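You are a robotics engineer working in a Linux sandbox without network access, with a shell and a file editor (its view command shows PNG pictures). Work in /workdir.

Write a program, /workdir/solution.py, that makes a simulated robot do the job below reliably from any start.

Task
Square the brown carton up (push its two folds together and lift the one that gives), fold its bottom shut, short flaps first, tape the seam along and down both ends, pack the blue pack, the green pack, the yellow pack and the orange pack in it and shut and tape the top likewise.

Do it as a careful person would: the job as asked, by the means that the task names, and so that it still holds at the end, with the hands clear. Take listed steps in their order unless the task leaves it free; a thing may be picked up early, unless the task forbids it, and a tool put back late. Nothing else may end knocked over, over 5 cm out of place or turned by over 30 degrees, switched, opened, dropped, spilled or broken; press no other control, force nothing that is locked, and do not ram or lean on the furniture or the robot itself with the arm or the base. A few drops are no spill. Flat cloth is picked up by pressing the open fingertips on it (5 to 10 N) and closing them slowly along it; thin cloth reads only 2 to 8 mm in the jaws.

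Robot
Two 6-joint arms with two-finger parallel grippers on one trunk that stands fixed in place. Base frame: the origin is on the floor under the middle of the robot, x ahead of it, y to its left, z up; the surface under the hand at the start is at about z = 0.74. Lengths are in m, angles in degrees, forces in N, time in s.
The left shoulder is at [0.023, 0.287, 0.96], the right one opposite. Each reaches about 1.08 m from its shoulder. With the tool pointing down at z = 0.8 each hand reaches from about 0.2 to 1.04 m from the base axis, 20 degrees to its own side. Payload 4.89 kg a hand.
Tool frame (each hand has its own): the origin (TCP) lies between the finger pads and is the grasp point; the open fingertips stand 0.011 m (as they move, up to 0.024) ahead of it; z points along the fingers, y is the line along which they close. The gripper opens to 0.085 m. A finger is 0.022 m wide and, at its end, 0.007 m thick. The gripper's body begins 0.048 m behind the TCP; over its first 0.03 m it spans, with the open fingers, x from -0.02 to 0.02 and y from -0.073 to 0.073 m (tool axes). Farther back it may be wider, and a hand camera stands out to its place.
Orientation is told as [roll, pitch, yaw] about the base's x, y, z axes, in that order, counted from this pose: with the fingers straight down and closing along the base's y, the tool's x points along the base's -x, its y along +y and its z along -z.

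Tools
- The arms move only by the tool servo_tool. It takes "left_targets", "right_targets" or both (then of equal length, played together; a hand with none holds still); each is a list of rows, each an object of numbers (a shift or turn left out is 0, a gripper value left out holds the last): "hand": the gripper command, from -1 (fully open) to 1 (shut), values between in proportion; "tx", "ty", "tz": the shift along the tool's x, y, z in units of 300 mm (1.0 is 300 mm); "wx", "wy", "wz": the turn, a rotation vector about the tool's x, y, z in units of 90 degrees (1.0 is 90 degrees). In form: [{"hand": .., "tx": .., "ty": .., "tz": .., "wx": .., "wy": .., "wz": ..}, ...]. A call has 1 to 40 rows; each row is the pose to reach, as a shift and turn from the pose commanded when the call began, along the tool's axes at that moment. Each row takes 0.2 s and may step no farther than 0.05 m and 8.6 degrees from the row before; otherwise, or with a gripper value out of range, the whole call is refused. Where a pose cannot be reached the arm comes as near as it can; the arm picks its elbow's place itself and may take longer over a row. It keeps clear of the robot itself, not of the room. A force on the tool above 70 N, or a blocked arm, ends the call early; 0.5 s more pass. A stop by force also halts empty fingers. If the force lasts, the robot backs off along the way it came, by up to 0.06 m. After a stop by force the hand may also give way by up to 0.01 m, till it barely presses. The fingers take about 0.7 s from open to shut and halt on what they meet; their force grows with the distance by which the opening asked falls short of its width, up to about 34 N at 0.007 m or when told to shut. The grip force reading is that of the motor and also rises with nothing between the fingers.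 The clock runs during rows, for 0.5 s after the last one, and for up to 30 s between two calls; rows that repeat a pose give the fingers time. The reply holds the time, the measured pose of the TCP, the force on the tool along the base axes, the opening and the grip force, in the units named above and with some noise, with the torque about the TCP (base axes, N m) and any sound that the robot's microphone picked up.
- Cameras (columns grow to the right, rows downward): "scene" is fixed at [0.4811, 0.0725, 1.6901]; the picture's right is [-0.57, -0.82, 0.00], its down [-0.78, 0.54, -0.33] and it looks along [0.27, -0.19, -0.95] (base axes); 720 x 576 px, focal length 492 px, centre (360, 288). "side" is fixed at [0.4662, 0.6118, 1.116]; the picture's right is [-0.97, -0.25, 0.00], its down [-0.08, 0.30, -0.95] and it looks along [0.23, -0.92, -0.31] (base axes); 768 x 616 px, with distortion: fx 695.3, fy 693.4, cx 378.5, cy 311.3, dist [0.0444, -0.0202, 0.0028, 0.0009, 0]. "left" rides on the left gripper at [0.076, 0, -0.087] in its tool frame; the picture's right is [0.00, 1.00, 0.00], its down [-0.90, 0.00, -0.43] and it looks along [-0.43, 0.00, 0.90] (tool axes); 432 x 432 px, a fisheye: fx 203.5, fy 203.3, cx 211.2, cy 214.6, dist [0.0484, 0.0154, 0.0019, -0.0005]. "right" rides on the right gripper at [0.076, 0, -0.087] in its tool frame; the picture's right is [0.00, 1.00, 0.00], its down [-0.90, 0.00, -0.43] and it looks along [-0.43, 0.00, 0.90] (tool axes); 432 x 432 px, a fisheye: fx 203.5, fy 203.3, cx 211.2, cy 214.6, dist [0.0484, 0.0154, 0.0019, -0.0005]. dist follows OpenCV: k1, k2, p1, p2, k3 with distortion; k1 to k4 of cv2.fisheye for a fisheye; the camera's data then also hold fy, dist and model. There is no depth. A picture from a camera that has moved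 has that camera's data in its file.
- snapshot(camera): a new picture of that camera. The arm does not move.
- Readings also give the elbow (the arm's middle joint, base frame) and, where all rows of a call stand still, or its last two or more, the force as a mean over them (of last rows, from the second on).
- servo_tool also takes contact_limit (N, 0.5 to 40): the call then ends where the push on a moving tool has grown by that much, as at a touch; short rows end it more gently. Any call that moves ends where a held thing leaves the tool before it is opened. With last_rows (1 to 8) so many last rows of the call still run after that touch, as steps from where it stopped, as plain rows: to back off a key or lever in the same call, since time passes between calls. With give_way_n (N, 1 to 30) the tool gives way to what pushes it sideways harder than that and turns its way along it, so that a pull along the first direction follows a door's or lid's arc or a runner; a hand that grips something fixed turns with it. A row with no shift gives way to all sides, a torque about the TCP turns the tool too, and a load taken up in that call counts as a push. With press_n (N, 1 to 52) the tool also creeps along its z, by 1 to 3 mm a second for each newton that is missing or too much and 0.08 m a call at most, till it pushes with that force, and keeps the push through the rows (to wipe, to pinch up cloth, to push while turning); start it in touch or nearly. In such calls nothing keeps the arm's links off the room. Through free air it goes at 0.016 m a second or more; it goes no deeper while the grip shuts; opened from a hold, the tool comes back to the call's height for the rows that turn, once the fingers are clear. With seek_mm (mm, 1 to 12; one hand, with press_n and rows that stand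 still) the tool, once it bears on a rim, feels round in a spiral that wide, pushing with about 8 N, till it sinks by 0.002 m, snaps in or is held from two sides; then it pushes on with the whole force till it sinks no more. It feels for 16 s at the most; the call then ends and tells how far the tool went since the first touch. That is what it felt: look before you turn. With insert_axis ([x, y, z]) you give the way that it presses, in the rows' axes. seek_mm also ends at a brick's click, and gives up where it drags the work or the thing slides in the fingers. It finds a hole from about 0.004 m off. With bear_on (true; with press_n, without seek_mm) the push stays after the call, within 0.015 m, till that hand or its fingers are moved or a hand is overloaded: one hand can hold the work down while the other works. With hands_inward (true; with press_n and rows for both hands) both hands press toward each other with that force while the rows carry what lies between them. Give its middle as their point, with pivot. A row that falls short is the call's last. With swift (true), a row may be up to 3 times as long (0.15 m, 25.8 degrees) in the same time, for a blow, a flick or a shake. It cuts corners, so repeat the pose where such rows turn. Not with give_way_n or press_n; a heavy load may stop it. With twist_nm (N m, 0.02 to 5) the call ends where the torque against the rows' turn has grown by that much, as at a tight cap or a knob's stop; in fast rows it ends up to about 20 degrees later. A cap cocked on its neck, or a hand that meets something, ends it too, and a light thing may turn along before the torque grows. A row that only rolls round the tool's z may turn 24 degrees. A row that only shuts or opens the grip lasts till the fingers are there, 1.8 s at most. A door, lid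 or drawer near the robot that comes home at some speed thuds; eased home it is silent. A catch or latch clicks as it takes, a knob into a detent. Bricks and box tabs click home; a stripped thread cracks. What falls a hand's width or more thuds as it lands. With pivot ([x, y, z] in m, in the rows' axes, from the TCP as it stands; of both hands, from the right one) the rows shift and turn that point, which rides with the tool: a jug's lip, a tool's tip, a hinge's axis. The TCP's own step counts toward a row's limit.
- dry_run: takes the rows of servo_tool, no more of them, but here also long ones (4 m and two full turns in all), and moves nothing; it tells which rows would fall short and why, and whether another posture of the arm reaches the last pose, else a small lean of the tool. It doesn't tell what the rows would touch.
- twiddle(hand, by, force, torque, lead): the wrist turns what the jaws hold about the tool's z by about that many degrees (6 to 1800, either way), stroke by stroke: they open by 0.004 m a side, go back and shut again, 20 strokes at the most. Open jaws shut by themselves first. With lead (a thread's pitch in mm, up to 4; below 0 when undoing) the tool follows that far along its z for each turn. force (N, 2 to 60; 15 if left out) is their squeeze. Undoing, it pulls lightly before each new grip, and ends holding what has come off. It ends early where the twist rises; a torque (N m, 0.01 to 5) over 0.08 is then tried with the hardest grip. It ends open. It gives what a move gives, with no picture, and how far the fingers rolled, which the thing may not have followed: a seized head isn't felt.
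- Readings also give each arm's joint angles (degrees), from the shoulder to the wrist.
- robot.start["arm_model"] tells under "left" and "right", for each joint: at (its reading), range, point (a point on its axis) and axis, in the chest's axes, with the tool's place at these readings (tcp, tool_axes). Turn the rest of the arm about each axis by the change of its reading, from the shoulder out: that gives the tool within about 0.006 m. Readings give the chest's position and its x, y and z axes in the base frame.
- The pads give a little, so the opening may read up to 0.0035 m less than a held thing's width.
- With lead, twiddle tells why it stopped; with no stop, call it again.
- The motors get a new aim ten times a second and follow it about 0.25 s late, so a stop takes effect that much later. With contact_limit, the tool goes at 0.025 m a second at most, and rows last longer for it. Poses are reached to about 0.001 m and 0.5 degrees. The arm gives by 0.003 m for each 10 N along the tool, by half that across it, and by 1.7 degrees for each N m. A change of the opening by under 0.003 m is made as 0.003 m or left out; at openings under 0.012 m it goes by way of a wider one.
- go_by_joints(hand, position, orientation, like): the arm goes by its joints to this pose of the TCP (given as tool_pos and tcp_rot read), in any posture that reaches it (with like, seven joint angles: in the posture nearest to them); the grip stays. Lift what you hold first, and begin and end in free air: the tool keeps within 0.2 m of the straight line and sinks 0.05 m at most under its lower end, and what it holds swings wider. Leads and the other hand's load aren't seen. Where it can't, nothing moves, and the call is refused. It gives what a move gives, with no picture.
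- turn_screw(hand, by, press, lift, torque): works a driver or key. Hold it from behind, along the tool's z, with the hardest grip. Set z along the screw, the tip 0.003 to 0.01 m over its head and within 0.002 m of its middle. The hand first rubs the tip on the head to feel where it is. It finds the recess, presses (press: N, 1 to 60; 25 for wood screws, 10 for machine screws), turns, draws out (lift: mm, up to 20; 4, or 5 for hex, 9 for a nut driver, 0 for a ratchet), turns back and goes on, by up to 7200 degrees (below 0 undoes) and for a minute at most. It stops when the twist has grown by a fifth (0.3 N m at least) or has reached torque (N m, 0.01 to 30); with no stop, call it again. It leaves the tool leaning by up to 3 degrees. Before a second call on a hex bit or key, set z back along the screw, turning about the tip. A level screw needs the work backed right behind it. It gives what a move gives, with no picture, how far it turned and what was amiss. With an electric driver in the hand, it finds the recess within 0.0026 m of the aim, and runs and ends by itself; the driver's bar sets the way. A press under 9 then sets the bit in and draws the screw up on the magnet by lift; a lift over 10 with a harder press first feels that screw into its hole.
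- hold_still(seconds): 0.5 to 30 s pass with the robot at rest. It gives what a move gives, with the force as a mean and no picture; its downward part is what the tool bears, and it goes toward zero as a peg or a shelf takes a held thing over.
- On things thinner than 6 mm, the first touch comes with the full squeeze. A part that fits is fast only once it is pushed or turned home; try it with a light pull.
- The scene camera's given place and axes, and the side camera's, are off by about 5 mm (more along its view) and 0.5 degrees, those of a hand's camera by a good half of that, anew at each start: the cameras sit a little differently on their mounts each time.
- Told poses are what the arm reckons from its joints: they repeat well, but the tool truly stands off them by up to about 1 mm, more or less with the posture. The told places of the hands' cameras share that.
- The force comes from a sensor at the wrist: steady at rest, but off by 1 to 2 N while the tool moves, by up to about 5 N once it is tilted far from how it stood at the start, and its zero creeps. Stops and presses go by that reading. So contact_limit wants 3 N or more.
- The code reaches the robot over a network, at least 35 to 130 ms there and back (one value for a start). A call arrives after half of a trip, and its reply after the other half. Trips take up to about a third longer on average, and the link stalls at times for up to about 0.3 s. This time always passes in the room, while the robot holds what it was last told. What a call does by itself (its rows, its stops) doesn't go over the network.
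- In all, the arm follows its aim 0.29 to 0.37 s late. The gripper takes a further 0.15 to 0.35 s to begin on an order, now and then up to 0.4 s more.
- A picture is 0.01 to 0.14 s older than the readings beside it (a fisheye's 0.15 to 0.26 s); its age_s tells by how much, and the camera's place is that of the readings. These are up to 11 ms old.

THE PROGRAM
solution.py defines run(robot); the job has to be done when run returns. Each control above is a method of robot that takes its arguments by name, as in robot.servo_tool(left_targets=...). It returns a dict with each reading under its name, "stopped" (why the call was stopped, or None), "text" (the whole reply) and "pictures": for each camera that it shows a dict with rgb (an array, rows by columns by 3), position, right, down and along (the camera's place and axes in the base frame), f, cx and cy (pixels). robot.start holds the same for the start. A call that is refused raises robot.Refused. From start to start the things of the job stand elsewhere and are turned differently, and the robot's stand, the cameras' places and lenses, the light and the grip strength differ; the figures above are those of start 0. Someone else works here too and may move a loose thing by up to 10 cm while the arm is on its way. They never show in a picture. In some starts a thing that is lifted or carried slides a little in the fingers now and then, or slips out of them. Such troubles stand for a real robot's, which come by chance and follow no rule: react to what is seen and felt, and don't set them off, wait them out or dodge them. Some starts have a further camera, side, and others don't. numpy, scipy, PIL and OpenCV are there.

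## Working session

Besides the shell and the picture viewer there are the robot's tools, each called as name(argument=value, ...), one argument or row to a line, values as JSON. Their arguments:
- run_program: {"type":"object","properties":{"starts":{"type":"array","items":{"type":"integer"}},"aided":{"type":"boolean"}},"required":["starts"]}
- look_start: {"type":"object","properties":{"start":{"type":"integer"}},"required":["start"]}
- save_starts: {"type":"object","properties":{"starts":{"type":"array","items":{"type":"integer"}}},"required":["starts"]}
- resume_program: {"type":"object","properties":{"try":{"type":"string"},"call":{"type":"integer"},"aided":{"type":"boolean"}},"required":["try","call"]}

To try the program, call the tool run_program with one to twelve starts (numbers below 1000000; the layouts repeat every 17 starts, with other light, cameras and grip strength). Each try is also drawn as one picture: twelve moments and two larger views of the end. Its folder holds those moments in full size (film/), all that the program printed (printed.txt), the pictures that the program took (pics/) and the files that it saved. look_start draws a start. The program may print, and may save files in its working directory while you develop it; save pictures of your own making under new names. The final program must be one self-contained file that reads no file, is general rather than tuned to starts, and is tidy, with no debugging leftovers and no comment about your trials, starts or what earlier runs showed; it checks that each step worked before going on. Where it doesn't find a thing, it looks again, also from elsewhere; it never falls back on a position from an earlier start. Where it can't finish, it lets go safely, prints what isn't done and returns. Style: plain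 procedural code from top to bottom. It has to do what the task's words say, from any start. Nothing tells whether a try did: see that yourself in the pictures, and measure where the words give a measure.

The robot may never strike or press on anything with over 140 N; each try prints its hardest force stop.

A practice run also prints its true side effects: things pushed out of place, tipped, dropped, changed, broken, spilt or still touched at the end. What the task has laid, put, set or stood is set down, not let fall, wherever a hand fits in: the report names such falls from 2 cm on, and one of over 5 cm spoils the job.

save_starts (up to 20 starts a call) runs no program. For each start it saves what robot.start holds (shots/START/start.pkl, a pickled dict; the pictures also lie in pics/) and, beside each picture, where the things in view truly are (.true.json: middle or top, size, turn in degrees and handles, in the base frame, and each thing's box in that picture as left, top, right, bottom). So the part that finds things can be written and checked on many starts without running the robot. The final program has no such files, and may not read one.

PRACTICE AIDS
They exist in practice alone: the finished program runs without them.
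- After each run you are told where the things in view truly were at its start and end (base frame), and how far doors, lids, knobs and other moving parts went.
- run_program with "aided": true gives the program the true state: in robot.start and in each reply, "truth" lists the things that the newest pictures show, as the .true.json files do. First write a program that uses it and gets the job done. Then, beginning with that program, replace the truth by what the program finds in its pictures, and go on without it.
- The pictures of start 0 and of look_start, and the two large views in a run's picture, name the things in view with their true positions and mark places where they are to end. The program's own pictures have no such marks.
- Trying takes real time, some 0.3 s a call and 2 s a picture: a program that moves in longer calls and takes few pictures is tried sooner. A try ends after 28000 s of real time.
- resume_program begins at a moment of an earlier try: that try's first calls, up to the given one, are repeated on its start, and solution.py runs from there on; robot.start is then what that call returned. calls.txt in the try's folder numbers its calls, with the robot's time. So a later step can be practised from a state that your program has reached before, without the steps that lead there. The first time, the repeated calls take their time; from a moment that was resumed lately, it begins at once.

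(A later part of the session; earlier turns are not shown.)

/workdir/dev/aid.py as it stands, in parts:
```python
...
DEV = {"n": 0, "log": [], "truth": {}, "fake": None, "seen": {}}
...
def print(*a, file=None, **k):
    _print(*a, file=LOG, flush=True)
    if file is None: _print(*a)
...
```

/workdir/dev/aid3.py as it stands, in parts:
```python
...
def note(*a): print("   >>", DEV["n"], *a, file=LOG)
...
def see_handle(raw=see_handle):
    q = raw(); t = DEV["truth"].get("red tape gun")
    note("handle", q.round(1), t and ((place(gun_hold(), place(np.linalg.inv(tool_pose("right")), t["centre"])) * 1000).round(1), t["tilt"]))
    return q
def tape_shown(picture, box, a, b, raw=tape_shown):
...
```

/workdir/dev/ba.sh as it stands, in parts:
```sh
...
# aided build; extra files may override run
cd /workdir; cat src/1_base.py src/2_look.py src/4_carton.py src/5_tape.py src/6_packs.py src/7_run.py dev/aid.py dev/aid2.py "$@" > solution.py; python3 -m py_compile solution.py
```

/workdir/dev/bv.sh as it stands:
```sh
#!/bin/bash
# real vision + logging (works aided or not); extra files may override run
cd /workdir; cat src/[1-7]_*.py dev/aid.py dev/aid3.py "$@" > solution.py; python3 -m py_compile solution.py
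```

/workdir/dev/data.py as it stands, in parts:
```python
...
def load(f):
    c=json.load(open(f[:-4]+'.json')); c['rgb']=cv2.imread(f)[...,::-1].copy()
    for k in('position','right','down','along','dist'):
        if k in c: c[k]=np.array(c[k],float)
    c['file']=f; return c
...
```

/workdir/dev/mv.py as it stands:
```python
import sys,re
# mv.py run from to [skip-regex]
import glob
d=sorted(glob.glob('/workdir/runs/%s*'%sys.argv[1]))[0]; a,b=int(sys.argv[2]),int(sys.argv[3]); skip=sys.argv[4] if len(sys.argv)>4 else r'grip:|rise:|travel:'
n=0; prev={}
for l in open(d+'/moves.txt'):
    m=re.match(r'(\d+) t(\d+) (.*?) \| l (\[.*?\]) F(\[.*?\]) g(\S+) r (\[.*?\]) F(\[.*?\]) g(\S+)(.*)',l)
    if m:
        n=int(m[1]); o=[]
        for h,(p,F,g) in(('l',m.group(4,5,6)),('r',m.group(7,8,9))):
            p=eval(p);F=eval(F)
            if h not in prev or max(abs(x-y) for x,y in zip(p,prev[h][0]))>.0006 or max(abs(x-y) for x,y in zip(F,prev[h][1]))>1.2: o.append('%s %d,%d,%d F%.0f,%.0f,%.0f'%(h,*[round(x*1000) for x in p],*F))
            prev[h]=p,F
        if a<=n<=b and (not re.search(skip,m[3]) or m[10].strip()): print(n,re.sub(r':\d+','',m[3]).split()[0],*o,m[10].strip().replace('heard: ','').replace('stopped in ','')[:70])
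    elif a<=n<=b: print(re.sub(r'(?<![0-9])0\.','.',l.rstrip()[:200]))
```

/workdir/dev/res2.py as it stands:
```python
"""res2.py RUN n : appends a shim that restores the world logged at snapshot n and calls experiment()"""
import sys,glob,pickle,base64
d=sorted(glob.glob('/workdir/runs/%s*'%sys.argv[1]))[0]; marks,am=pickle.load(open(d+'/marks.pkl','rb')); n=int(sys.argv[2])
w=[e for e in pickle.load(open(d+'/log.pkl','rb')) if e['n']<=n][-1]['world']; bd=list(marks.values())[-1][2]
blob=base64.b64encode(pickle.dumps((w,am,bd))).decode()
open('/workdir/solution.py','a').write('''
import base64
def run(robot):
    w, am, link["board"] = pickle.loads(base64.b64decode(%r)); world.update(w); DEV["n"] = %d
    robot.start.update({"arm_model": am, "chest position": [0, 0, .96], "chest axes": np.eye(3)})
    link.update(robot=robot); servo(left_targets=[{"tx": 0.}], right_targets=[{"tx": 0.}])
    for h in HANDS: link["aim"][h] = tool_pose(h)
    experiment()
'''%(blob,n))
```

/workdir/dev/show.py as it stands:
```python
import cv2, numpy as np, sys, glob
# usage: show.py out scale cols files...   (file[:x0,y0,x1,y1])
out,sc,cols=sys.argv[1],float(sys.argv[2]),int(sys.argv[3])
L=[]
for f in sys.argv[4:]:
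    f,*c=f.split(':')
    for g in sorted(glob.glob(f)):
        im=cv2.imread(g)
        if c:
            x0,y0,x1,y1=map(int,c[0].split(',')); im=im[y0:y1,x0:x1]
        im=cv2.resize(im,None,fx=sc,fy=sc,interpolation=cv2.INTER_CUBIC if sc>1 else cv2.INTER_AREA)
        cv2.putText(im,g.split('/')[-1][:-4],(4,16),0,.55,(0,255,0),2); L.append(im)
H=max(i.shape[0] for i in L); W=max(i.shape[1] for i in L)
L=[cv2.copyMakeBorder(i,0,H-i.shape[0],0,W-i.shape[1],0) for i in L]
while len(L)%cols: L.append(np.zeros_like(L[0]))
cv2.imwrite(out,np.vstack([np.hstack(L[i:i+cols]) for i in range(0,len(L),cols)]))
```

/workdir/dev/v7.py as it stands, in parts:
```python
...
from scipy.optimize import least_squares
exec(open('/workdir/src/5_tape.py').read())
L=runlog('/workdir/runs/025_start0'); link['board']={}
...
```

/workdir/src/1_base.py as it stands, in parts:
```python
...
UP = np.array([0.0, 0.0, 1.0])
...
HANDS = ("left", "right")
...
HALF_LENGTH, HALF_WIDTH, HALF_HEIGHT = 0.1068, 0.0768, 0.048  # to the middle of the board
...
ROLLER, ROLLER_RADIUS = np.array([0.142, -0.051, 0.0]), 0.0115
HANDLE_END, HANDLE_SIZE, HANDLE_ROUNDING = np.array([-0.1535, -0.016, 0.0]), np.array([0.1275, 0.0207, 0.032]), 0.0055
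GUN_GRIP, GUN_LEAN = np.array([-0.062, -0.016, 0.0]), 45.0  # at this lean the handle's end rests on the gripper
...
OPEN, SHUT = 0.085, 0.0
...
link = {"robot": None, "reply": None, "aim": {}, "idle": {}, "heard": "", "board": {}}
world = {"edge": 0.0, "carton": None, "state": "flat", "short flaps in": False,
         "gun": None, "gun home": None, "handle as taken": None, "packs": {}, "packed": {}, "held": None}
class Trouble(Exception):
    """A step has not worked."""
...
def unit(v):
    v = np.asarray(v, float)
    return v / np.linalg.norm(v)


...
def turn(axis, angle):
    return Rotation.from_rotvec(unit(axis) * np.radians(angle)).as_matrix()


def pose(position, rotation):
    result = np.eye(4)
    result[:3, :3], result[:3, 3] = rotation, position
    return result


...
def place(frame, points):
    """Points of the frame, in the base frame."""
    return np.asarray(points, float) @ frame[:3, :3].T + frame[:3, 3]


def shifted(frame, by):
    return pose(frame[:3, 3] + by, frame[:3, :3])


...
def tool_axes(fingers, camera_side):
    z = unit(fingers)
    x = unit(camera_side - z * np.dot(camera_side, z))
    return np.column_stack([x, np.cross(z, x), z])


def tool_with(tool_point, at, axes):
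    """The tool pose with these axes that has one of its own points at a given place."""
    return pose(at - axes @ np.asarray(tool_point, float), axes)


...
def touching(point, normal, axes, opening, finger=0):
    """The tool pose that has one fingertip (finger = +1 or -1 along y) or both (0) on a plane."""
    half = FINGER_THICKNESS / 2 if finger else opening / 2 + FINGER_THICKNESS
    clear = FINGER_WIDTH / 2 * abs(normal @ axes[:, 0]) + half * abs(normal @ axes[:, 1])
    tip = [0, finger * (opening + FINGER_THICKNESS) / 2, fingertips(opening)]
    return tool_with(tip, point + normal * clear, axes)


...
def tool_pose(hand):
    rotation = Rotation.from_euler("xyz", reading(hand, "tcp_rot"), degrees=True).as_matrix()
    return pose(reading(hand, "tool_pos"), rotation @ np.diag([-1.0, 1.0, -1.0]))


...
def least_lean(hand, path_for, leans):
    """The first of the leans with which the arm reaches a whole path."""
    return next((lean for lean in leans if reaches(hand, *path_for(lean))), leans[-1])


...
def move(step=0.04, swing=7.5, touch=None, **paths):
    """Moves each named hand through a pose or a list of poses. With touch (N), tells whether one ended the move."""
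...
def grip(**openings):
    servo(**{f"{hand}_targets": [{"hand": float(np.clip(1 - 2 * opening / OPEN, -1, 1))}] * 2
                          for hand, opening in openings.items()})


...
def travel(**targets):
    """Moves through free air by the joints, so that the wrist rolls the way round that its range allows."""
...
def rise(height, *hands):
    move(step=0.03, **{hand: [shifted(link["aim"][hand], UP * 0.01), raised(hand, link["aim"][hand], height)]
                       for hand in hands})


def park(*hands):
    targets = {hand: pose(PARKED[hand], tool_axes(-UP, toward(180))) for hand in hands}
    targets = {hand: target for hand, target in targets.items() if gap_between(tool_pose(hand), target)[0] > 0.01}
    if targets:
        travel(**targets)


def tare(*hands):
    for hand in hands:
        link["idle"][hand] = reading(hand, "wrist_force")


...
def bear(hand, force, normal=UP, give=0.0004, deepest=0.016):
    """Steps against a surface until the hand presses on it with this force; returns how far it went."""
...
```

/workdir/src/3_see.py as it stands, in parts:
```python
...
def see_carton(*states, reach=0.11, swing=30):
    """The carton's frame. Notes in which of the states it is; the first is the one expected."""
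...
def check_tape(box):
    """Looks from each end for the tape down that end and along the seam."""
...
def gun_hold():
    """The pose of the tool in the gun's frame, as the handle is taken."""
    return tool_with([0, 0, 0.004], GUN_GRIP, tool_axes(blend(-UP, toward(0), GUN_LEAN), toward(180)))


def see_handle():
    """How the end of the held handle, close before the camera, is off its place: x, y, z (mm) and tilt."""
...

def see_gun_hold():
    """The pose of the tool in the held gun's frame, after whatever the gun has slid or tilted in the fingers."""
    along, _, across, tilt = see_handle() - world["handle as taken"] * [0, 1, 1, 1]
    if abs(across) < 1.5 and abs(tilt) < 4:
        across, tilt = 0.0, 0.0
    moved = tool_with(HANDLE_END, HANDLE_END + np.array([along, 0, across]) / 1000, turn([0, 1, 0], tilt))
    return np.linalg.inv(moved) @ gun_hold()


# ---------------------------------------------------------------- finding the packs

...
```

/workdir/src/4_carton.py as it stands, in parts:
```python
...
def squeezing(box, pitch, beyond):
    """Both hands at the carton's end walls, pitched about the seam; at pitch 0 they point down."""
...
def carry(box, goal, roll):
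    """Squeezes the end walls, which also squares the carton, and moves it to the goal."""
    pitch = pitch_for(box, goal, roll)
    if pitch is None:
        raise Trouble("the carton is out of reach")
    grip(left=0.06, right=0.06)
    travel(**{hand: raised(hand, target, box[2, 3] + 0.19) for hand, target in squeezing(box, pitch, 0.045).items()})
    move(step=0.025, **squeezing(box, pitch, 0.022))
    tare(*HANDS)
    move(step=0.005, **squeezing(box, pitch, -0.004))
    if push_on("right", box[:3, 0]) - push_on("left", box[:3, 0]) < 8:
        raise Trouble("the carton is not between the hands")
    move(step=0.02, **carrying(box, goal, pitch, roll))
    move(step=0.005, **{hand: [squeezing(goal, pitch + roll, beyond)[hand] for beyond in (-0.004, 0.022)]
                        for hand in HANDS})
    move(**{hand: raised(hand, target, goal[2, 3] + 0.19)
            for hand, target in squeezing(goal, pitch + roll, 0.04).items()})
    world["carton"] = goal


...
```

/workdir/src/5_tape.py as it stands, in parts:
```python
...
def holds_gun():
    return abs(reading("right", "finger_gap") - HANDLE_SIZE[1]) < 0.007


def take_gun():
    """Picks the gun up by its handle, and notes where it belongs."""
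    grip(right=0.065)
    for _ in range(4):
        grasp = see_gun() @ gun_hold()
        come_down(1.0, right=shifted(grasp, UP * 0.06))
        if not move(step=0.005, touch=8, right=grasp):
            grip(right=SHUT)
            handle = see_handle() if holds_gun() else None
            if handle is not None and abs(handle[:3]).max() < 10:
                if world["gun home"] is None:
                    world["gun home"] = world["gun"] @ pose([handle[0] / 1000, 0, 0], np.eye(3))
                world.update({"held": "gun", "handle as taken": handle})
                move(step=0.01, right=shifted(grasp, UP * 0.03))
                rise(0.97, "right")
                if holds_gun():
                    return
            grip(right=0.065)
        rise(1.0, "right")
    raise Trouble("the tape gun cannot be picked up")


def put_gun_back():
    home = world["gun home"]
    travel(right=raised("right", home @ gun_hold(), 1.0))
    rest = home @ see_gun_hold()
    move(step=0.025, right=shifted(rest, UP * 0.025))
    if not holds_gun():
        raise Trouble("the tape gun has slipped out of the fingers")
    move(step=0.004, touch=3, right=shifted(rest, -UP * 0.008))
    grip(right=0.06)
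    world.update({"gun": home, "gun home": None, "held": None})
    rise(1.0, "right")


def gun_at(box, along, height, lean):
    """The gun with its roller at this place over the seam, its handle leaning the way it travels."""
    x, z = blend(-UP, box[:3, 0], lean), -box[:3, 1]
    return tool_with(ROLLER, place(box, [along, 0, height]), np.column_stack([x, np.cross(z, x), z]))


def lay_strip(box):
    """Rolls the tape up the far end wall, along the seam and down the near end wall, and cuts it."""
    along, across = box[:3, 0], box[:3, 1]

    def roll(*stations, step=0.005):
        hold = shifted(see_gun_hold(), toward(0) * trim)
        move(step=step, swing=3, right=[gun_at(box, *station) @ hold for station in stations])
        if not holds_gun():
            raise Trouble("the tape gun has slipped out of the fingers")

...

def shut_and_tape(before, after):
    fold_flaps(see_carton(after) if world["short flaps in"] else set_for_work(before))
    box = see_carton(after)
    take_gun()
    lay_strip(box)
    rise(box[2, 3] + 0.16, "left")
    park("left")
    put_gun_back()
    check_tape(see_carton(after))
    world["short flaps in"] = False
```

resume_program(
  try="028_start9",
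  call=355,
  aided=true,
)

```text
start 9: the program ran to its end; ended at 802 s after 21 calls; force stops 0; side effects: pk carton back top is still touched; pk carton front top is still touched; pk gun is still touched; picture: runs/040_start9/film.png
truly, at the start (base frame, m): brown carton middle [0.647, -0.168, 0.742], turned -80.0 degrees; blue pack middle [0.625, 0.077, 0.757], turned 120.0 degrees; brown carton inside top [0.605, -0.176, 0.818], turned -80.0 degrees; green pack middle [0.582, 0.184, 0.755], turned 174.0 degrees; yellow pack middle [0.744, 0.021, 0.753], turned 37.0 degrees; orange pack middle [0.813, 0.204, 0.754], turned 68.0 degrees; brown carton back wall middle [0.672, -0.316, 0.751], turned to 178.0 degrees (shut 90.0, open 0.0); brown carton back bottom flap middle [0.587, -0.331, 0.751], turned to 0.0 degrees (shut 90.0, open 0.0); brown carton right wall middle [0.678, -0.346, 0.744], turned to 2.0 degrees (shut 90.0, open 0.0); brown carton right bottom flap middle [0.596, -0.36, 0.744], turned to -0.0 degrees (shut 90.0, open 0.0); brown carton back top flap middle [0.757, -0.301, 0.751], turned to 0.0 degrees (shut 90.0, open 0.0); brown carton front bottom flap middle [0.561, -0.183, 0.742], turned to 0.0 degrees (shut 90.0, open 0.0); brown carton left wall middle [0.641, -0.139, 0.748], turned to 2.0 degrees (shut 90.0, open 0.0); brown carton left bottom flap middle [0.56, -0.153, 0.748], turned to 0.0 degrees (shut 90.0, open 0.0); brown carton front top flap middle [0.732, -0.153, 0.742], turned to 0.0 degrees (shut 90.0, open 0.0); brown carton left top flap middle [0.723, -0.124, 0.748], turned to 0.0 degrees (shut 90.0, open 0.0)
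truly, at the end (base frame, m): brown carton middle [0.763, -0.129, 0.79], turned -45.0 degrees; orange pack middle [0.678, -0.152, 0.795], turned -46.0 degrees; brown carton left top flap middle [0.662, -0.136, 0.834], turned to 90.0 degrees (shut 90.0, open 0.0); brown carton left wall middle [0.634, -0.109, 0.79], turned to 88.1 degrees (shut 90.0, open 0.0); red tape gun middle [0.85, -0.314, 0.926], turned 51.0 degrees; brown carton back top flap middle [0.684, -0.214, 0.838], turned to 90.3 degrees (shut 90.0, open 0.0); brown carton front top flap middle [0.735, -0.156, 0.838], turned to 90.3 degrees (shut 90.0, open 0.0); brown carton back wall middle [0.657, -0.241, 0.79], turned to 91.9 degrees (shut 90.0, open 0.0); brown carton right top flap middle [0.757, -0.235, 0.834], turned to 90.0 degrees (shut 90.0, open 0.0); brown carton right wall middle [0.785, -0.261, 0.79], turned to 88.1 degrees (shut 90.0, open 0.0); carton leaflet middle [1.033, -0.173, 0.873], turned -84.0 degrees; yellow cable reel middle [1.101, -0.52, 0.775], turned 0.0 degrees; parcel tape roll middle [0.951, 0.15, 0.764], turned 0.0 degrees
truly, parts that move: brown carton back wall turns from 90 (shut) to 0 (open) degrees: 178 at the start, 91.9 to 178 on the way, 91.9 at the end; brown carton back bottom flap turns from 90 (shut) to 0 (open) degrees: 0 at the start, 0 to 0 on the way, 0 at the end; brown carton right wall turns from 90 (shut) to 0 (open) degrees: 2 at the start, 2 to 88.1 on the way, 88.1 at the end; brown carton right bottom flap turns from 90 (shut) to 0 (open) degrees: -0 at the start, -0 to -0 on the way, -0 at the end; brown carton back top flap turns from 90 (shut) to 0 (open) degrees: 0 at the start, 0 to 90.3 on the way, 90.3 at the end; brown carton front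 bottom flap turns from 90 (shut) to 0 (open) degrees: 0 at the start, 0 to 0 on the way, 0 at the end; brown carton left wall turns from 90 (shut) to 0 (open) degrees: 2 at the start, 2 to 88.1 on the way, 88.1 at the end; brown carton left bottom flap turns from 90 (shut) to 0 (open) degrees: 0 at the start, 0 to 0 on the way, 0 at the end
361 {'name': 'red tape gun', 'centre': [0.867, -0.332, 1.03], 'size': [0.307, 0.125, 0.058], 'yaw': 55.0, 'tilt': 92, 'foot_top_z': [0.875, 1.185], 'handles': [[0.853, -0.323, 1.124]]}
364 {'name': 'red tape gun', 'centre': [0.81, -0.276, 1.015], 'size': [0.307, 0.125, 0.058], 'yaw': -37.0, 'tilt': 92, 'foot_top_z': [0.849, 1.182], 'handles': [[0.773, -0.245, 1.098]]}
367 {'name': 'red tape gun', 'centre': [0.767, -0.234, 1.015], 'size': [0.307, 0.125, 0.058], 'yaw': -37.0, 'tilt': 92, 'foot_top_z': [0.849, 1.182], 'handles': [[0.73, -0.203, 1.097]]}
370 {'name': 'red tape gun', 'centre': [0.728, -0.197, 1.016], 'size': [0.307, 0.125, 0.058], 'yaw': -39.0, 'tilt': 92, 'foot_top_z': [0.849, 1.182], 'handles': [[0.687, -0.161, 1.093]]}
373 {'name': 'red tape gun', 'centre': [0.853, -0.318, 1.011], 'size': [0.307, 0.125, 0.058], 'yaw': 47.0, 'tilt': 92, 'foot_top_z': [0.856, 1.165], 'handles': [[0.838, -0.309, 1.104]]}
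376 {'name': 'red tape gun', 'centre': [0.85, -0.314, 0.926], 'size': [0.307, 0.125, 0.058], 'yaw': 51.0, 'tilt': 92, 'foot_top_z': [0.771, 1.08], 'handles': [[0.835, -0.304, 1.019]]}
[[-0.5775  0.7043  0.4128  0.6374]
 [ 0.5695  0.7099 -0.4145 -0.124 ]
 [-0.585  -0.0042 -0.8111  0.8617]
 [ 0.      0.      0.      1.    ]] [[ 0.7164  0.6977  0.      0.711 ]
 [-0.6977  0.7164  0.     -0.1883]
 [ 0.      0.      1.      0.7915]
 [ 0.      0.      0.      1.    ]]
```

```bash
cd /workdir && python3 dev/show.py dev/v.png 1.1 3 'runs/040_start9/pics/*left.png'
```

```text
(no output)
```

View /workdir/dev/v.png

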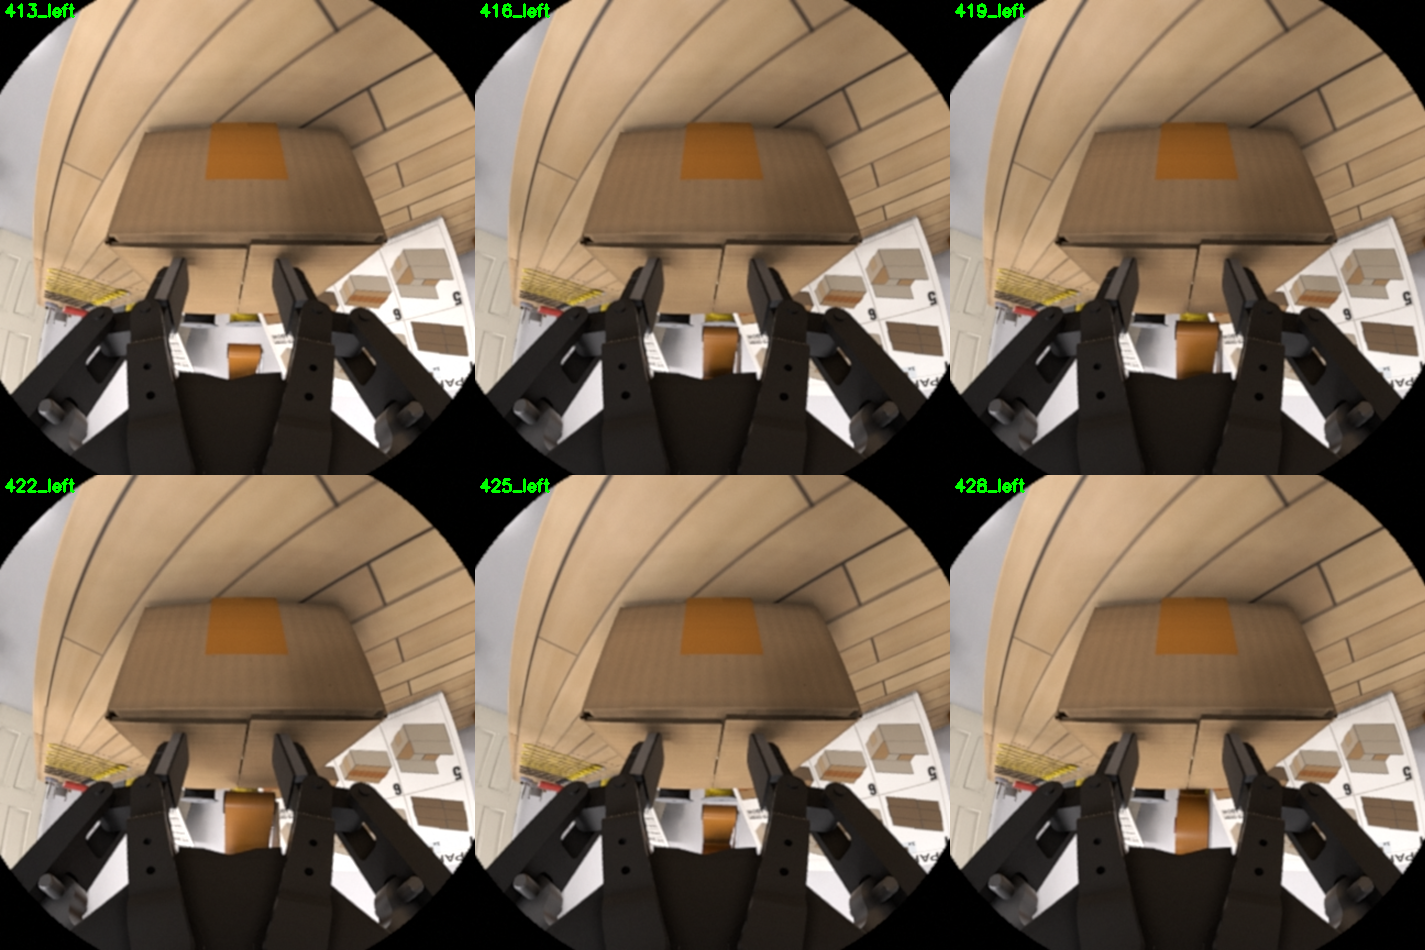

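```bash
cd /workdir && for r in 028_start1 028_start2 028_start7 028_start9; do echo $r; grep -E ">> [0-9]+ handle|Trying" runs/$r/moves.txt | python3 -c "
import sys,re
import numpy as np
prev=None
for l in sys.stdin:
    m=re.match(r'\s*>> (\d+) handle \[(.*?)\] \(array\(\[(.*?)\]\), (\d+)',l)
    if not m: print('  ',l.strip()[:110]); prev=None; continue
    q=np.array(m[2].split(),float); c=np.array(m[3].split(','),float)
    true_tilt=np.degrees((q[2]-c[2])/153.5)
    if prev is None or abs(q[:3]-prev).max()>1.0: print('  ',m[1],q,c,m[4],'two-point tilt %.1f'%true_tilt); prev=q[:3]
"; done
```

```text
028_start1
   112 [ 4.5 -0.4 -1.8  1.7] [1.  1.6 0.1] 0 two-point tilt -0.7
   116 [ 8.6 -1.5 14.7 19.7] [ -2.8   1.8 -31.7] 108 two-point tilt 17.3
   141 [ 7.4 -1.1 13.6 11.9] [ -1.5   1.1 -31.6] 92 two-point tilt 16.9
   143 [ 8.4 -1.  -1.6  8.2] [  3.    2.  -24.5] 90 two-point tilt 8.5
   145 [ 8.5  1.4 -1.  10.4] [  3.5   0.4 -25.3] 92 two-point tilt 9.1
   Trying to shut and tape its bottom: the tape is not along the seam and down both ends.
   200 [ 4.5  1.  -2.8  2.4] [0.6 1.3 0.2] 0 two-point tilt -1.1
   204 [4.5 0.  1.3 2.7] [ 1.6  0.7 -2. ] 92 two-point tilt 1.2
   229 [ 4.2 -0.2 -1.8  2.8] [ 1.1  1.  -0.7] 92 two-point tilt -0.4
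   231 [ 4.7  3.5 -2.5  2.9] [ 2.  -0.8  1.3] 92 two-point tilt -1.4
   243 [8.4 0.4 2.6 3.6] [ 4.5  1.2 -6.8] 5 two-point tilt 3.5
   Trying to shut and tape its bottom: the tape is not along the seam and down both ends.
   289 [ 4.7  0.4 -2.   3.1] [1.1 0.9 0.4] 0 two-point tilt -0.9
   293 [4.6 0.  0.9 2. ] [ 1.7  0.8 -1.2] 92 two-point tilt 0.8
   317 [ 4.3 -0.4 -1.2  1.8] [ 1.8  1.1 -0.1] 92 two-point tilt -0.4
   319 [ 4.7  3.3 -2.1  2.2] [ 1.8 -1.1  1.7] 92 two-point tilt -1.4
   329 [9.  0.4 1.9 2. ] [ 5.8  0.5 -5.6] 4 two-point tilt 2.8
   Trying to shut and tape its bottom: the tape is not along the seam and down both ends.
   375 [ 4.1  0.2 -2.8  3.4] [ 0.1  1.1 -0.5] 0 two-point tilt -0.9
   379 [4.2 0.  1.8 3. ] [ 0.8  1.  -3.6] 93 two-point tilt 2.0
   Trying to shut and tape its bottom: no tape comes off the roll.
   398 [4.2 0.3 1.3 0.4] [ 1.1  0.4 -3.6] 3 two-point tilt 1.8
   440 [ 5.4 -0.2 -1.9  2.3] [1.1 1.6 0.4] 0 two-point tilt -0.9
   444 [ 5.4 -0.2  1.2  2. ] [ 2.4  0.9 -1. ] 92 two-point tilt 0.8
   469 [ 5.1 -0.4 -1.6  1.8] [1.1 1.5 0.3] 92 two-point tilt -0.7
   471 [ 5.3  2.7 -2.4  1.1] [ 2.9 -0.6  2.3] 91 two-point tilt -1.8
   483 [5.8 0.4 0.8 2.4] [ 2.6  1.4 -1.5] 2 two-point tilt 0.9
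   Trying to shut and tape its bottom: the tape is not along the seam and down both ends.
028_start2
   121 [ 0.8 -2.6  1.5  0.4] [ 1.1  2.  -0. ] 0 two-point tilt 0.6
   125 [ 0.5 -1.2  3.9  1.2] [-0.1  0.8 -2.9] 92 two-point tilt 2.5
   133 [ 0.6 -2.5  4.3  1.2] [-0.1  1.4 -2.7] 91 two-point tilt 2.6
   151 [0.6 0.  4.4 1.5] [ 0.8  0.9 -2. ] 91 two-point tilt 2.4
   157 [ 0.5  0.3  3.2 -0.8] [ 0.7 -0.3 -2. ] 91 two-point tilt 1.9
   163 [ 1.2 -0.8  4.4  2.5] [ 1.6  1.2 -1. ] 2 two-point tilt 2.0
   Trying to pack the green pack: the green pack has slipped out of the fingers.
   357 [ 0.4 -2.2  2.   0. ] [0.3 1.3 0.3] 0 two-point tilt 0.6
   361 [ 0.  -1.6  3.2  0.3] [-0.6  1.1 -1.3] 91 two-point tilt 1.7
   389 [ 0.2 -0.4  4.   1.4] [ 0.1  1.3 -2.2] 90 two-point tilt 2.3
028_start7
   114 [ 2.4 -0.6 -0.6  1.9] [1.4 1.8 0.3] 0 two-point tilt -0.3
   118 [ 2.5 -0.3  4.5  3. ] [ 1.3  1.7 -2.9] 93 two-point tilt 2.8
   144 [2.5 1.3 3.5 1.5] [ 2.4  0.8 -2.5] 91 two-point tilt 2.2
   148 [1.7 1.5 5.2 5.7] [ 3.1  0.2 -1.9] 90 two-point tilt 2.7
   150 [2.5 1.5 3.1 1.1] [ 2.2  0.6 -0.9] 90 two-point tilt 1.5
   156 [2.9 0.3 4.4 4.6] [ 1.8  1.2 -2.9] 2 two-point tilt 2.7
   Trying to pack the green pack: the green pack is not between the fingers.
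   447 [ 3.8 -0.5 -0.2 -0.2] [2.8 0.7 0.8] 0 two-point tilt -0.4
   451 [ 4.1 -0.3  4.1  2.3] [ 3.3  1.4 -1.4] 93 two-point tilt 2.1
   475 [ 1.   2.7 -0.5  1.9] [ 0.3 -0.7  2.5] 90 two-point tilt -1.1
   483 [1.1 0.1 4.5 6.8] [ 0.5  0.9 -0.9] 2 two-point tilt 2.0
028_start9
   98 [-3.9 -0.3  3.4  2.7] [-0.2  1.3  0.8] 0 two-point tilt 1.0
   102 [-3.9 -0.1  6.5  1.8] [-0.9  0.9 -1.5] 93 two-point tilt 3.0
   129 [-3.4  2.3  5.2  2.3] [ 0.3 -0.3  0.4] 94 two-point tilt 1.8
   141 [-3.3  0.5  6.5  4.5] [ 0.   1.6 -0.2] 2 two-point tilt 2.5
   Trying to pack the blue pack: the fingers have come down on the blue pack.
   351 [-1.3 -0.2  1.5  1.1] [ 1.8  1.4 -0.1] 0 two-point tilt 0.6
   355 [-1.1 -0.1  7.   1.7] [ 1.7  1.2 -4. ] 94 two-point tilt 4.1
   381 [-1.4 -0.3  5.2 -0.2] [ 2.   1.9 -2.6] 92 two-point tilt 2.9
   Trying to shut and tape its top: the tape gun has slipped out of the fingers.
   388 [-19.2   1.6   2.5  39.1] [-22.6   1.   -4.7] 1 two-point tilt 2.7
   431 [-0.9 -0.6  1.5  1. ] [ 2.9  1.3 -0.5] 0 two-point tilt 0.7
   435 [-0.6 -0.1  7.3  2.9] [ 2.2  1.  -4.6] 94 two-point tilt 4.4
   460 [-0.9 -0.3  5.9  0.7] [ 2.6  1.8 -3.7] 93 two-point tilt 3.6
   462 [-0.3  3.   5.   3.1] [ 3.5 -0.9 -2. ] 94 two-point tilt 2.6
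   472 [-0.1  0.3  7.5  5.5] [ 3.9  0.9 -3.1] 4 two-point tilt 4.0
   Trying to shut and tape its top: the tape is not along the seam and down both ends.
   518 [-1.7 -0.5  0.6 -0.2] [ 2.1  0.9 -0.5] 0 two-point tilt 0.4
   522 [-1.2  0.1  7.2  2.9] [ 1.7  1.  -4.9] 94 two-point tilt 4.5
   550 [-0.8  3.2  5.9  3.6] [ 3.1 -0.6 -2.3] 94 two-point tilt 3.1
   560 [-0.7  0.3  7.6  5.3] [ 2.6  1.1 -4. ] 4 two-point tilt 4.3
   Trying to shut and tape its top: the tape is not along the seam and down both ends.
   605 [-0.7 -1.   0.9  1.2] [ 2.9  1.4 -0.2] 0 two-point tilt 0.4
   609 [-0.5  0.   7.   2.3] [ 1.7  1.2 -3.7] 94 two-point tilt 4.0
   Trying to shut and tape its top: no tape comes off the roll.
   629 [-0.3  0.   7.5  4.5] [ 3.1  1.4 -4.2] 4 two-point tilt 4.4
   672 [-3.4 -0.   3.7  3. ] [0.1 0.6 0.3] 0 two-point tilt 1.3
   676 [-3.5 -0.1  6.5  1.2] [-0.7  1.4 -1.3] 93 two-point tilt 2.9
   Trying to shut and tape its top: no tape comes off the roll.
   696 [-2.9  0.2  6.8  4.6] [ 0.6  1.9 -0.6] 2 two-point tilt 2.8
```

```bash
cd /workdir && python3 - <<'EOF'
import re
s=open('src/5_tape.py').read()
a=s.index('def lay_strip(box):'); b=s.index('def shut_and_tape(')
s=s[:a]+'''def roll(box, *stations, step=0.005):
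    """Moves the roller through stations (along, height, lean), allowing for how the gun now sits in the fingers."""
    hold, _ = see_gun_hold()
    link["heard"] = ""
    move(step=step, swing=3, right=[gun_at(box, *station) @ hold for station in stations])
    if not holds_gun():
        raise Trouble("the tape gun has slipped out of the fingers")


def stroke(box, *stations):
    """Rolls on, and listens that tape comes off the roll in one piece."""
    roll(box, *stations)
    if "rip" not in link["heard"] or "snap" in link["heard"]:
        raise Trouble("the tape does not follow the roller")


def hold_beside(box):
    """Takes the left hand off the seam, to hold the carton down beside it."""
    along, across = box[:3, 0], box[:3, 1]

    def beside(lean):
        axes = tool_axes(along * lean - across * 0.6 - UP, -along)
        return [touching(place(box, [-0.05, 0.058, HALF_HEIGHT + above]), UP, axes, SHUT)
                for above in (0.04, 0.014, 0.002)]

    path = beside(least_lean("left", beside, (0.5, 0.7, 0.9, 1.1)))
    move(step=0.008, left=shifted(link["aim"]["left"], UP * 0.04 - along * 0.02))
    grip(left=SHUT)
    move(left=path[:2])
    tare("left")
    move(step=0.004, left=path[2])
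    bear("left", 14)


def lay_strip(box):
    """Rolls the tape up the far end wall, along the seam and down the near end wall, and cuts it."""
    along = box[:3, 0]
    travel(right=gun_at(box, 0.16, 0.1, 0) @ gun_hold())
    roll(box, (0.14, 0.006, 0), step=0.02)
    roll(box, (0.135, 0.006, 0))
    tare("right")
    roll(box, (0.114, 0.006, 0))
    box = shifted(box, -along * (bear("right", 6, along, give=0.0015) - 0.006))

    height = 0.057
    stroke(box, (0.108, 0.024, 0), (0.110, 0.04, 10), (0.112, 0.052, 20), (0.112, 0.058, 20), (0.108, 0.0605, 20),
           (0.102, 0.060, 20), (0.09, 0.058, 20), (0.078, height, 20))
    for station, lean in ((0.047, 22), (0.016, 25), (-0.015, 30), (-0.046, 37), (-0.077, 44), (-0.108, 50)):
        if station == -0.015:
            hold_beside(box)
        height -= bear("right", 7, give=0.0007, deepest=0.006)
        stroke(box, (station, height, lean))

    # Pressed onto the edge, the leaning gun would jam; so it goes round the edge clear of it.
    roll(box, (-0.116, 0.063, 55), (-0.128, 0.06, 58), (-0.129, 0.045, 58))
    tare("right")
    roll(box, (-0.121, 0.044, 58))
    wall = -0.121 + bear("right", 6, -along, give=0.0007)
    stroke(box, (wall, 0.012, 58))
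    for lean in (50, 45, 41, 37, 33):
        roll(box, (wall, 0.012, lean))
        if "snap" in link["heard"]:
            break
    roll(box, (-0.13, 0.014, lean), (-0.15, 0.016, lean))
    move(step=0.02, right=shifted(link["aim"]["right"], UP * 0.1))


'''+s[b:]
s=s.replace('''                rise(0.97, "right")
                if holds_gun():
                    return
''','''                rise(0.97, "right")
                if holds_gun() and see_gun_hold()[1]:
                    return
                if holds_gun():
                    put_gun_back()
''')
s=s.replace("rest = home @ see_gun_hold()","rest = home @ see_gun_hold()[0]")
open('src/5_tape.py','w').write(s)
s=open('src/3_see.py').read()
a=s.index('def see_gun_hold():'); b=s.index('# ---------------------------------------------------------------- finding the packs')
s=s[:a]+'''def see_gun_hold():
    """The pose of the tool in the held gun's frame, and whether the gun has only swung between the pads."""
    along, _, across, tilt = see_handle() - world["handle as taken"] * [0, 1, 1, 1]
    swing = np.degrees(np.arctan2(across, 1000 * (GUN_GRIP[0] - HANDLE_END[0]) - along))
    firm = -4 < swing < 5.5 and abs(tilt - swing) < 7
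    axes = turn([0, 1, 0], swing if firm else tilt)
    return np.linalg.inv(tool_with(HANDLE_END, HANDLE_END + np.array([along, 0, across]) / 1000, axes)) @ gun_hold(), firm


'''+s[b:]
open('src/3_see.py','w').write(s)
s=open('dev/aid3.py').read()
s=s.replace('''    note("handle", q.round(1), t and ((place(gun_hold(), place(np.linalg.inv(tool_pose("right")), t["centre"])) * 1000).round(1), t["tilt"]))
''','''    r = None
    try:
        G = tool_pose("right") @ np.linalg.inv(gun_hold()); c = np.array(t["centre"]); h = np.array(t["handles"][0]); a = unit(G[:3, :3] @ DEV.get("hd", np.array([-.0935, -.016, 0]))); b = unit(h - c)
        G = pose(c, Rotation.from_rotvec(np.cross(a, b)).as_matrix() @ G[:3, :3]); B = np.linalg.inv(world["carton"]); r = "roller %s" % (place(B, place(G, ROLLER)) * 1000).round(0)
    except Exception: pass
    note("handle", q.round(1), t and ((place(gun_hold(), place(np.linalg.inv(tool_pose("right")), t["centre"])) * 1000).round(1), t["tilt"]), r)
''')
open('dev/aid3.py','w').write(s)
import pickle,numpy as np
L=pickle.load(open('runs/028_start9/log.pkl','rb')); out=[]
for e in L:
    t=e['truth'].get('red tape gun')
    if t and t['tilt']==0:
        y=np.radians(t['yaw']); d=np.array(t['handles'][0])-t['centre']; out.append([d[0]*np.cos(y)+d[1]*np.sin(y), -d[0]*np.sin(y)+d[1]*np.cos(y), d[2]])
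print(np.mean(out,0),len(out))
EOF
cat > dev/x1.py <<'EOF'
def experiment():
    box = world["carton"]; tare(*HANDS)
    lay_strip(box)
    rise(box[2, 3] + 0.16, "left"); park("left"); put_gun_back(); check_tape(see_carton("closed" if box[2, 3] < .83 else "bottom up"))
EOF
```

```text
[-0.09339835 -0.01657785  0.        ] 9
```

```bash
cd /workdir && dev/bv.sh dev/x1.py && python3 dev/res2.py 028_start9 355
```

```text
(no output)
```

resume_program(
  try="028_start9",
  call=355,
  aided=true,
)

```text
start 9: the program ran to its end; ended at 902 s after 69 calls; force stops 0; side effects: none; picture: runs/041_start9/film.png
truly, at the start (base frame, m): brown carton middle [0.647, -0.168, 0.742], turned -80.0 degrees; blue pack middle [0.625, 0.077, 0.757], turned 120.0 degrees; brown carton inside top [0.605, -0.176, 0.818], turned -80.0 degrees; green pack middle [0.582, 0.184, 0.755], turned 174.0 degrees; yellow pack middle [0.744, 0.021, 0.753], turned 37.0 degrees; orange pack middle [0.813, 0.204, 0.754], turned 68.0 degrees; brown carton back wall middle [0.672, -0.316, 0.751], turned to 178.0 degrees (shut 90.0, open 0.0); brown carton back bottom flap middle [0.587, -0.331, 0.751], turned to 0.0 degrees (shut 90.0, open 0.0); brown carton right wall middle [0.678, -0.346, 0.744], turned to 2.0 degrees (shut 90.0, open 0.0); brown carton right bottom flap middle [0.596, -0.36, 0.744], turned to -0.0 degrees (shut 90.0, open 0.0); brown carton back top flap middle [0.757, -0.301, 0.751], turned to 0.0 degrees (shut 90.0, open 0.0); brown carton front bottom flap middle [0.561, -0.183, 0.742], turned to 0.0 degrees (shut 90.0, open 0.0); brown carton left wall middle [0.641, -0.139, 0.748], turned to 2.0 degrees (shut 90.0, open 0.0);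 brown carton left bottom flap middle [0.56, -0.153, 0.748], turned to 0.0 degrees (shut 90.0, open 0.0); brown carton front top flap middle [0.732, -0.153, 0.742], turned to 0.0 degrees (shut 90.0, open 0.0); brown carton left top flap middle [0.723, -0.124, 0.748], turned to 0.0 degrees (shut 90.0, open 0.0)
truly, at the end (base frame, m): brown carton middle [0.763, -0.13, 0.79], turned -45.0 degrees
truly, parts that move: brown carton back wall turns from 90 (shut) to 0 (open) degrees: 178 at the start, 91.9 to 178 on the way, 91.9 at the end; brown carton back bottom flap turns from 90 (shut) to 0 (open) degrees: 0 at the start, 0 to 0 on the way, 0 at the end; brown carton right wall turns from 90 (shut) to 0 (open) degrees: 2 at the start, 2 to 88.1 on the way, 88.1 at the end; brown carton right bottom flap turns from 90 (shut) to 0 (open) degrees: -0 at the start, -0 to -0 on the way, -0 at the end; brown carton back top flap turns from 90 (shut) to 0 (open) degrees: 0 at the start, 0 to 90.3 on the way, 90.1 at the end; brown carton front bottom flap turns from 90 (shut) to 0 (open) degrees: 0 at the start, 0 to 0 on the way, 0 at the end; brown carton left wall turns from 90 (shut) to 0 (open) degrees: 2 at the start, 2 to 88.1 on the way, 88.1 at the end; brown carton left bottom flap turns from 90 (shut) to 0 (open) degrees: 0 at the start, 0 to 0 on the way, 0 at the end
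```

```bash
cd /workdir && python3 dev/mv.py 041 0 999 | sed 's/(array.*), [0-9]*)//' | cut -c1-150
```

```text
Traceback (most recent call last):
  File "/workdir/dev/mv.py", line 14, in <module>
    if a<=n<=b and (not re.search(skip,m[3]) or m[10].strip()): print(n,re.sub(r':\d+','',m[3]).split()[0],*o,m[10].strip().replace('heard: ','').replace('stopped in ','')[:70])
                                                                        ~~~~~~~~~~~~~~~~~~~~~~~~~~~~~~~^^^
IndexError: list index out of range
```

```bash
cd /workdir && sed -i "s/re.sub(r':\\\\d+','',m\[3\]).split()\[0\]/(re.sub(r':\\\\d+','',m[3]).split()+['-'])[0]/" dev/mv.py; python3 dev/mv.py 041 0 999 | sed 's/(array.*), [0-9]*)//' | cut -c1-150; cat runs/041_start9/printed.txt
```

```text
356 - l 637,-124,862 F-1,2,19 r 849,-327,1099 F1,-1,-4 
   >> 358 handle [-1.1 -.1  7.1  2.1]  roller [161.  13.  98.]
359 roll r 835,-312,1003 F1,-1,-3 
   >> 360 handle [-1.2  .   6.7  .6]  roller [141.  -2.   2.]
361 roll r 830,-308,1004 F1,-1,-4 
   >> 362 handle [-1.2 -.   6.9  1.2]  roller [136.  -1.   2.]
363 roll r 817,-294,1004 F2,-2,-3 
364 bear r 813,-292,1004 F4,-4,-4 rip
365 bear r 813,-290,1004 F5,-4,-3 
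   >> 366 handle [-1.3 -.2  6.5  .1]  roller [118.  -1.   2.]
367 roll r 738,-219,1058 F2,-2,5 rip, rip
368 bear r 738,-219,1058 F2,-2,3 
   >> 369 handle [-1.3  .1  6.3 -.8]  roller [84. -1. 59.]
370 roll r 711,-192,1057 F2,-1,4 rip
   >> 371 handle [-1.3  .1  6.4 -.4]  roller [54.  1. 59.]
372 roll r 681,-163,1054 F3,-2,3 rip, rip
373 hold_beside l 629,-115,878 F1,0,2 r 681,-163,1054 F3,-2,-1 row 4 (left hand): the held thing left the tool; the commanded pose is
374 hold_beside l 623,-110,901 F2,1,1 r 682,-163,1054 F2,-2,-2 
376 hold_beside l 716,-98,880 F1,-0,2 r 681,-163,1054 F2,-2,-1 
377 hold_beside l 716,-97,867 F1,-0,2 
378 bear l 716,-97,864 F1,-1,4 
379 bear l 716,-98,863 F0,-1,10 
380 bear l 716,-97,862 F-0,-1,15 
381 bear r 681,-162,1054 F2,-1,3 
   >> 382 handle [-1.4  .   6.4 -.5]  roller [24.  1. 60.]
383 roll r 646,-130,1046 F3,-2,6 rip
384 bear r 646,-130,1047 F3,-2,4 rip
   >> 385 handle [-1.4 -.2  6.5  .3]  roller [-6. -2. 59.]
386 roll r 607,-92,1036 F3,-3,3 rip
   >> 387 handle [-1.4 -.2  6.3 -.2]  roller [-37.  -2.  60.]
388 roll r 569,-55,1022 F3,-2,1 rip, rip
389 bear r 568,-54,1022 F2,-1,4 
   >> 390 handle [-1.7 -.1  6.9  .9]  roller [-67.  -1.  61.]
391 roll r 535,-22,1008 F3,-2,3 rip, rip
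   >> 392 handle [-1.3 -.1  6.3 -.6]  roller [-99.  -1.  60.]
393 roll r 504,9,975 F3,-2,-3 
   >> 394 handle [-1.1  .4  6.6  .9]  roller [-125.    1.   45.]
395 roll r 508,4,975 F-1,2,-3 rip
396 bear r 509,4,974 F-2,3,-3 
397 bear 
   >> 398 handle [-1.1  .9  6.3  .5]  roller [-121.   -1.   41.]
399 roll r 508,5,942 F-1,2,-3 rip
   >> 400 handle [-1.2  1.   6.8  2.3]  roller [-122.   -2.    9.]
401 roll r 524,-11,962 F0,1,-5 
   >> 402 handle [-1.2  1.   6.2  .5]  roller [-122.   -.    8.]
403 roll r 534,-21,973 F-1,2,-4 
   >> 404 handle [-1.3  .9  6.  -.3]  roller [-121.   -3.    8.]
405 roll r 542,-30,982 F-2,2,-2 snap
   >> 406 handle [-1.3  .9  6.1 -.2]  roller [-124.   -2.    8.]
407 roll r 523,-10,985 F2,-2,-3 
408 lay_strip r 523,-10,1086 F2,-2,-4 
   >> 412 handle [-.6  .5  7.1  5. ]  roller [ 307. -112.  197.]
413 put_gun_back r 652,-552,797 F1,-0,-4 
414 put_gun_back r 653,-552,771 F2,-1,-3 row 9 (right hand): the force on the tool changed by as much as was as
   >> 418 carton closed .55 [ .7093 -.1883] -43.4 | moved -1.8 .0 h.9 | err -.7 -3.0 h1.4  {'frontT': 90.2, 'backT': 90.1, 'rightT': 89.9, 'leftT': 89
   >> 420 tape 1.0
   >> 420 tape 1.0
   >> 423 tape 1.0
   >> 423 tape 1.0
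```

```bash
cd /workdir && python3 - <<'EOF'
s=open('src/4_carton.py').read()
s=s.replace('''    move(step=0.025, **squeezing(box, pitch, 0.022))
''','''    if move(step=0.005, touch=12, **squeezing(box, pitch, 0.022)):
        raise Trouble("a hand has come down on the carton")
''')
open('src/4_carton.py','w').write(s)
EOF
dev/bv.sh
```

```text
(no output)
```

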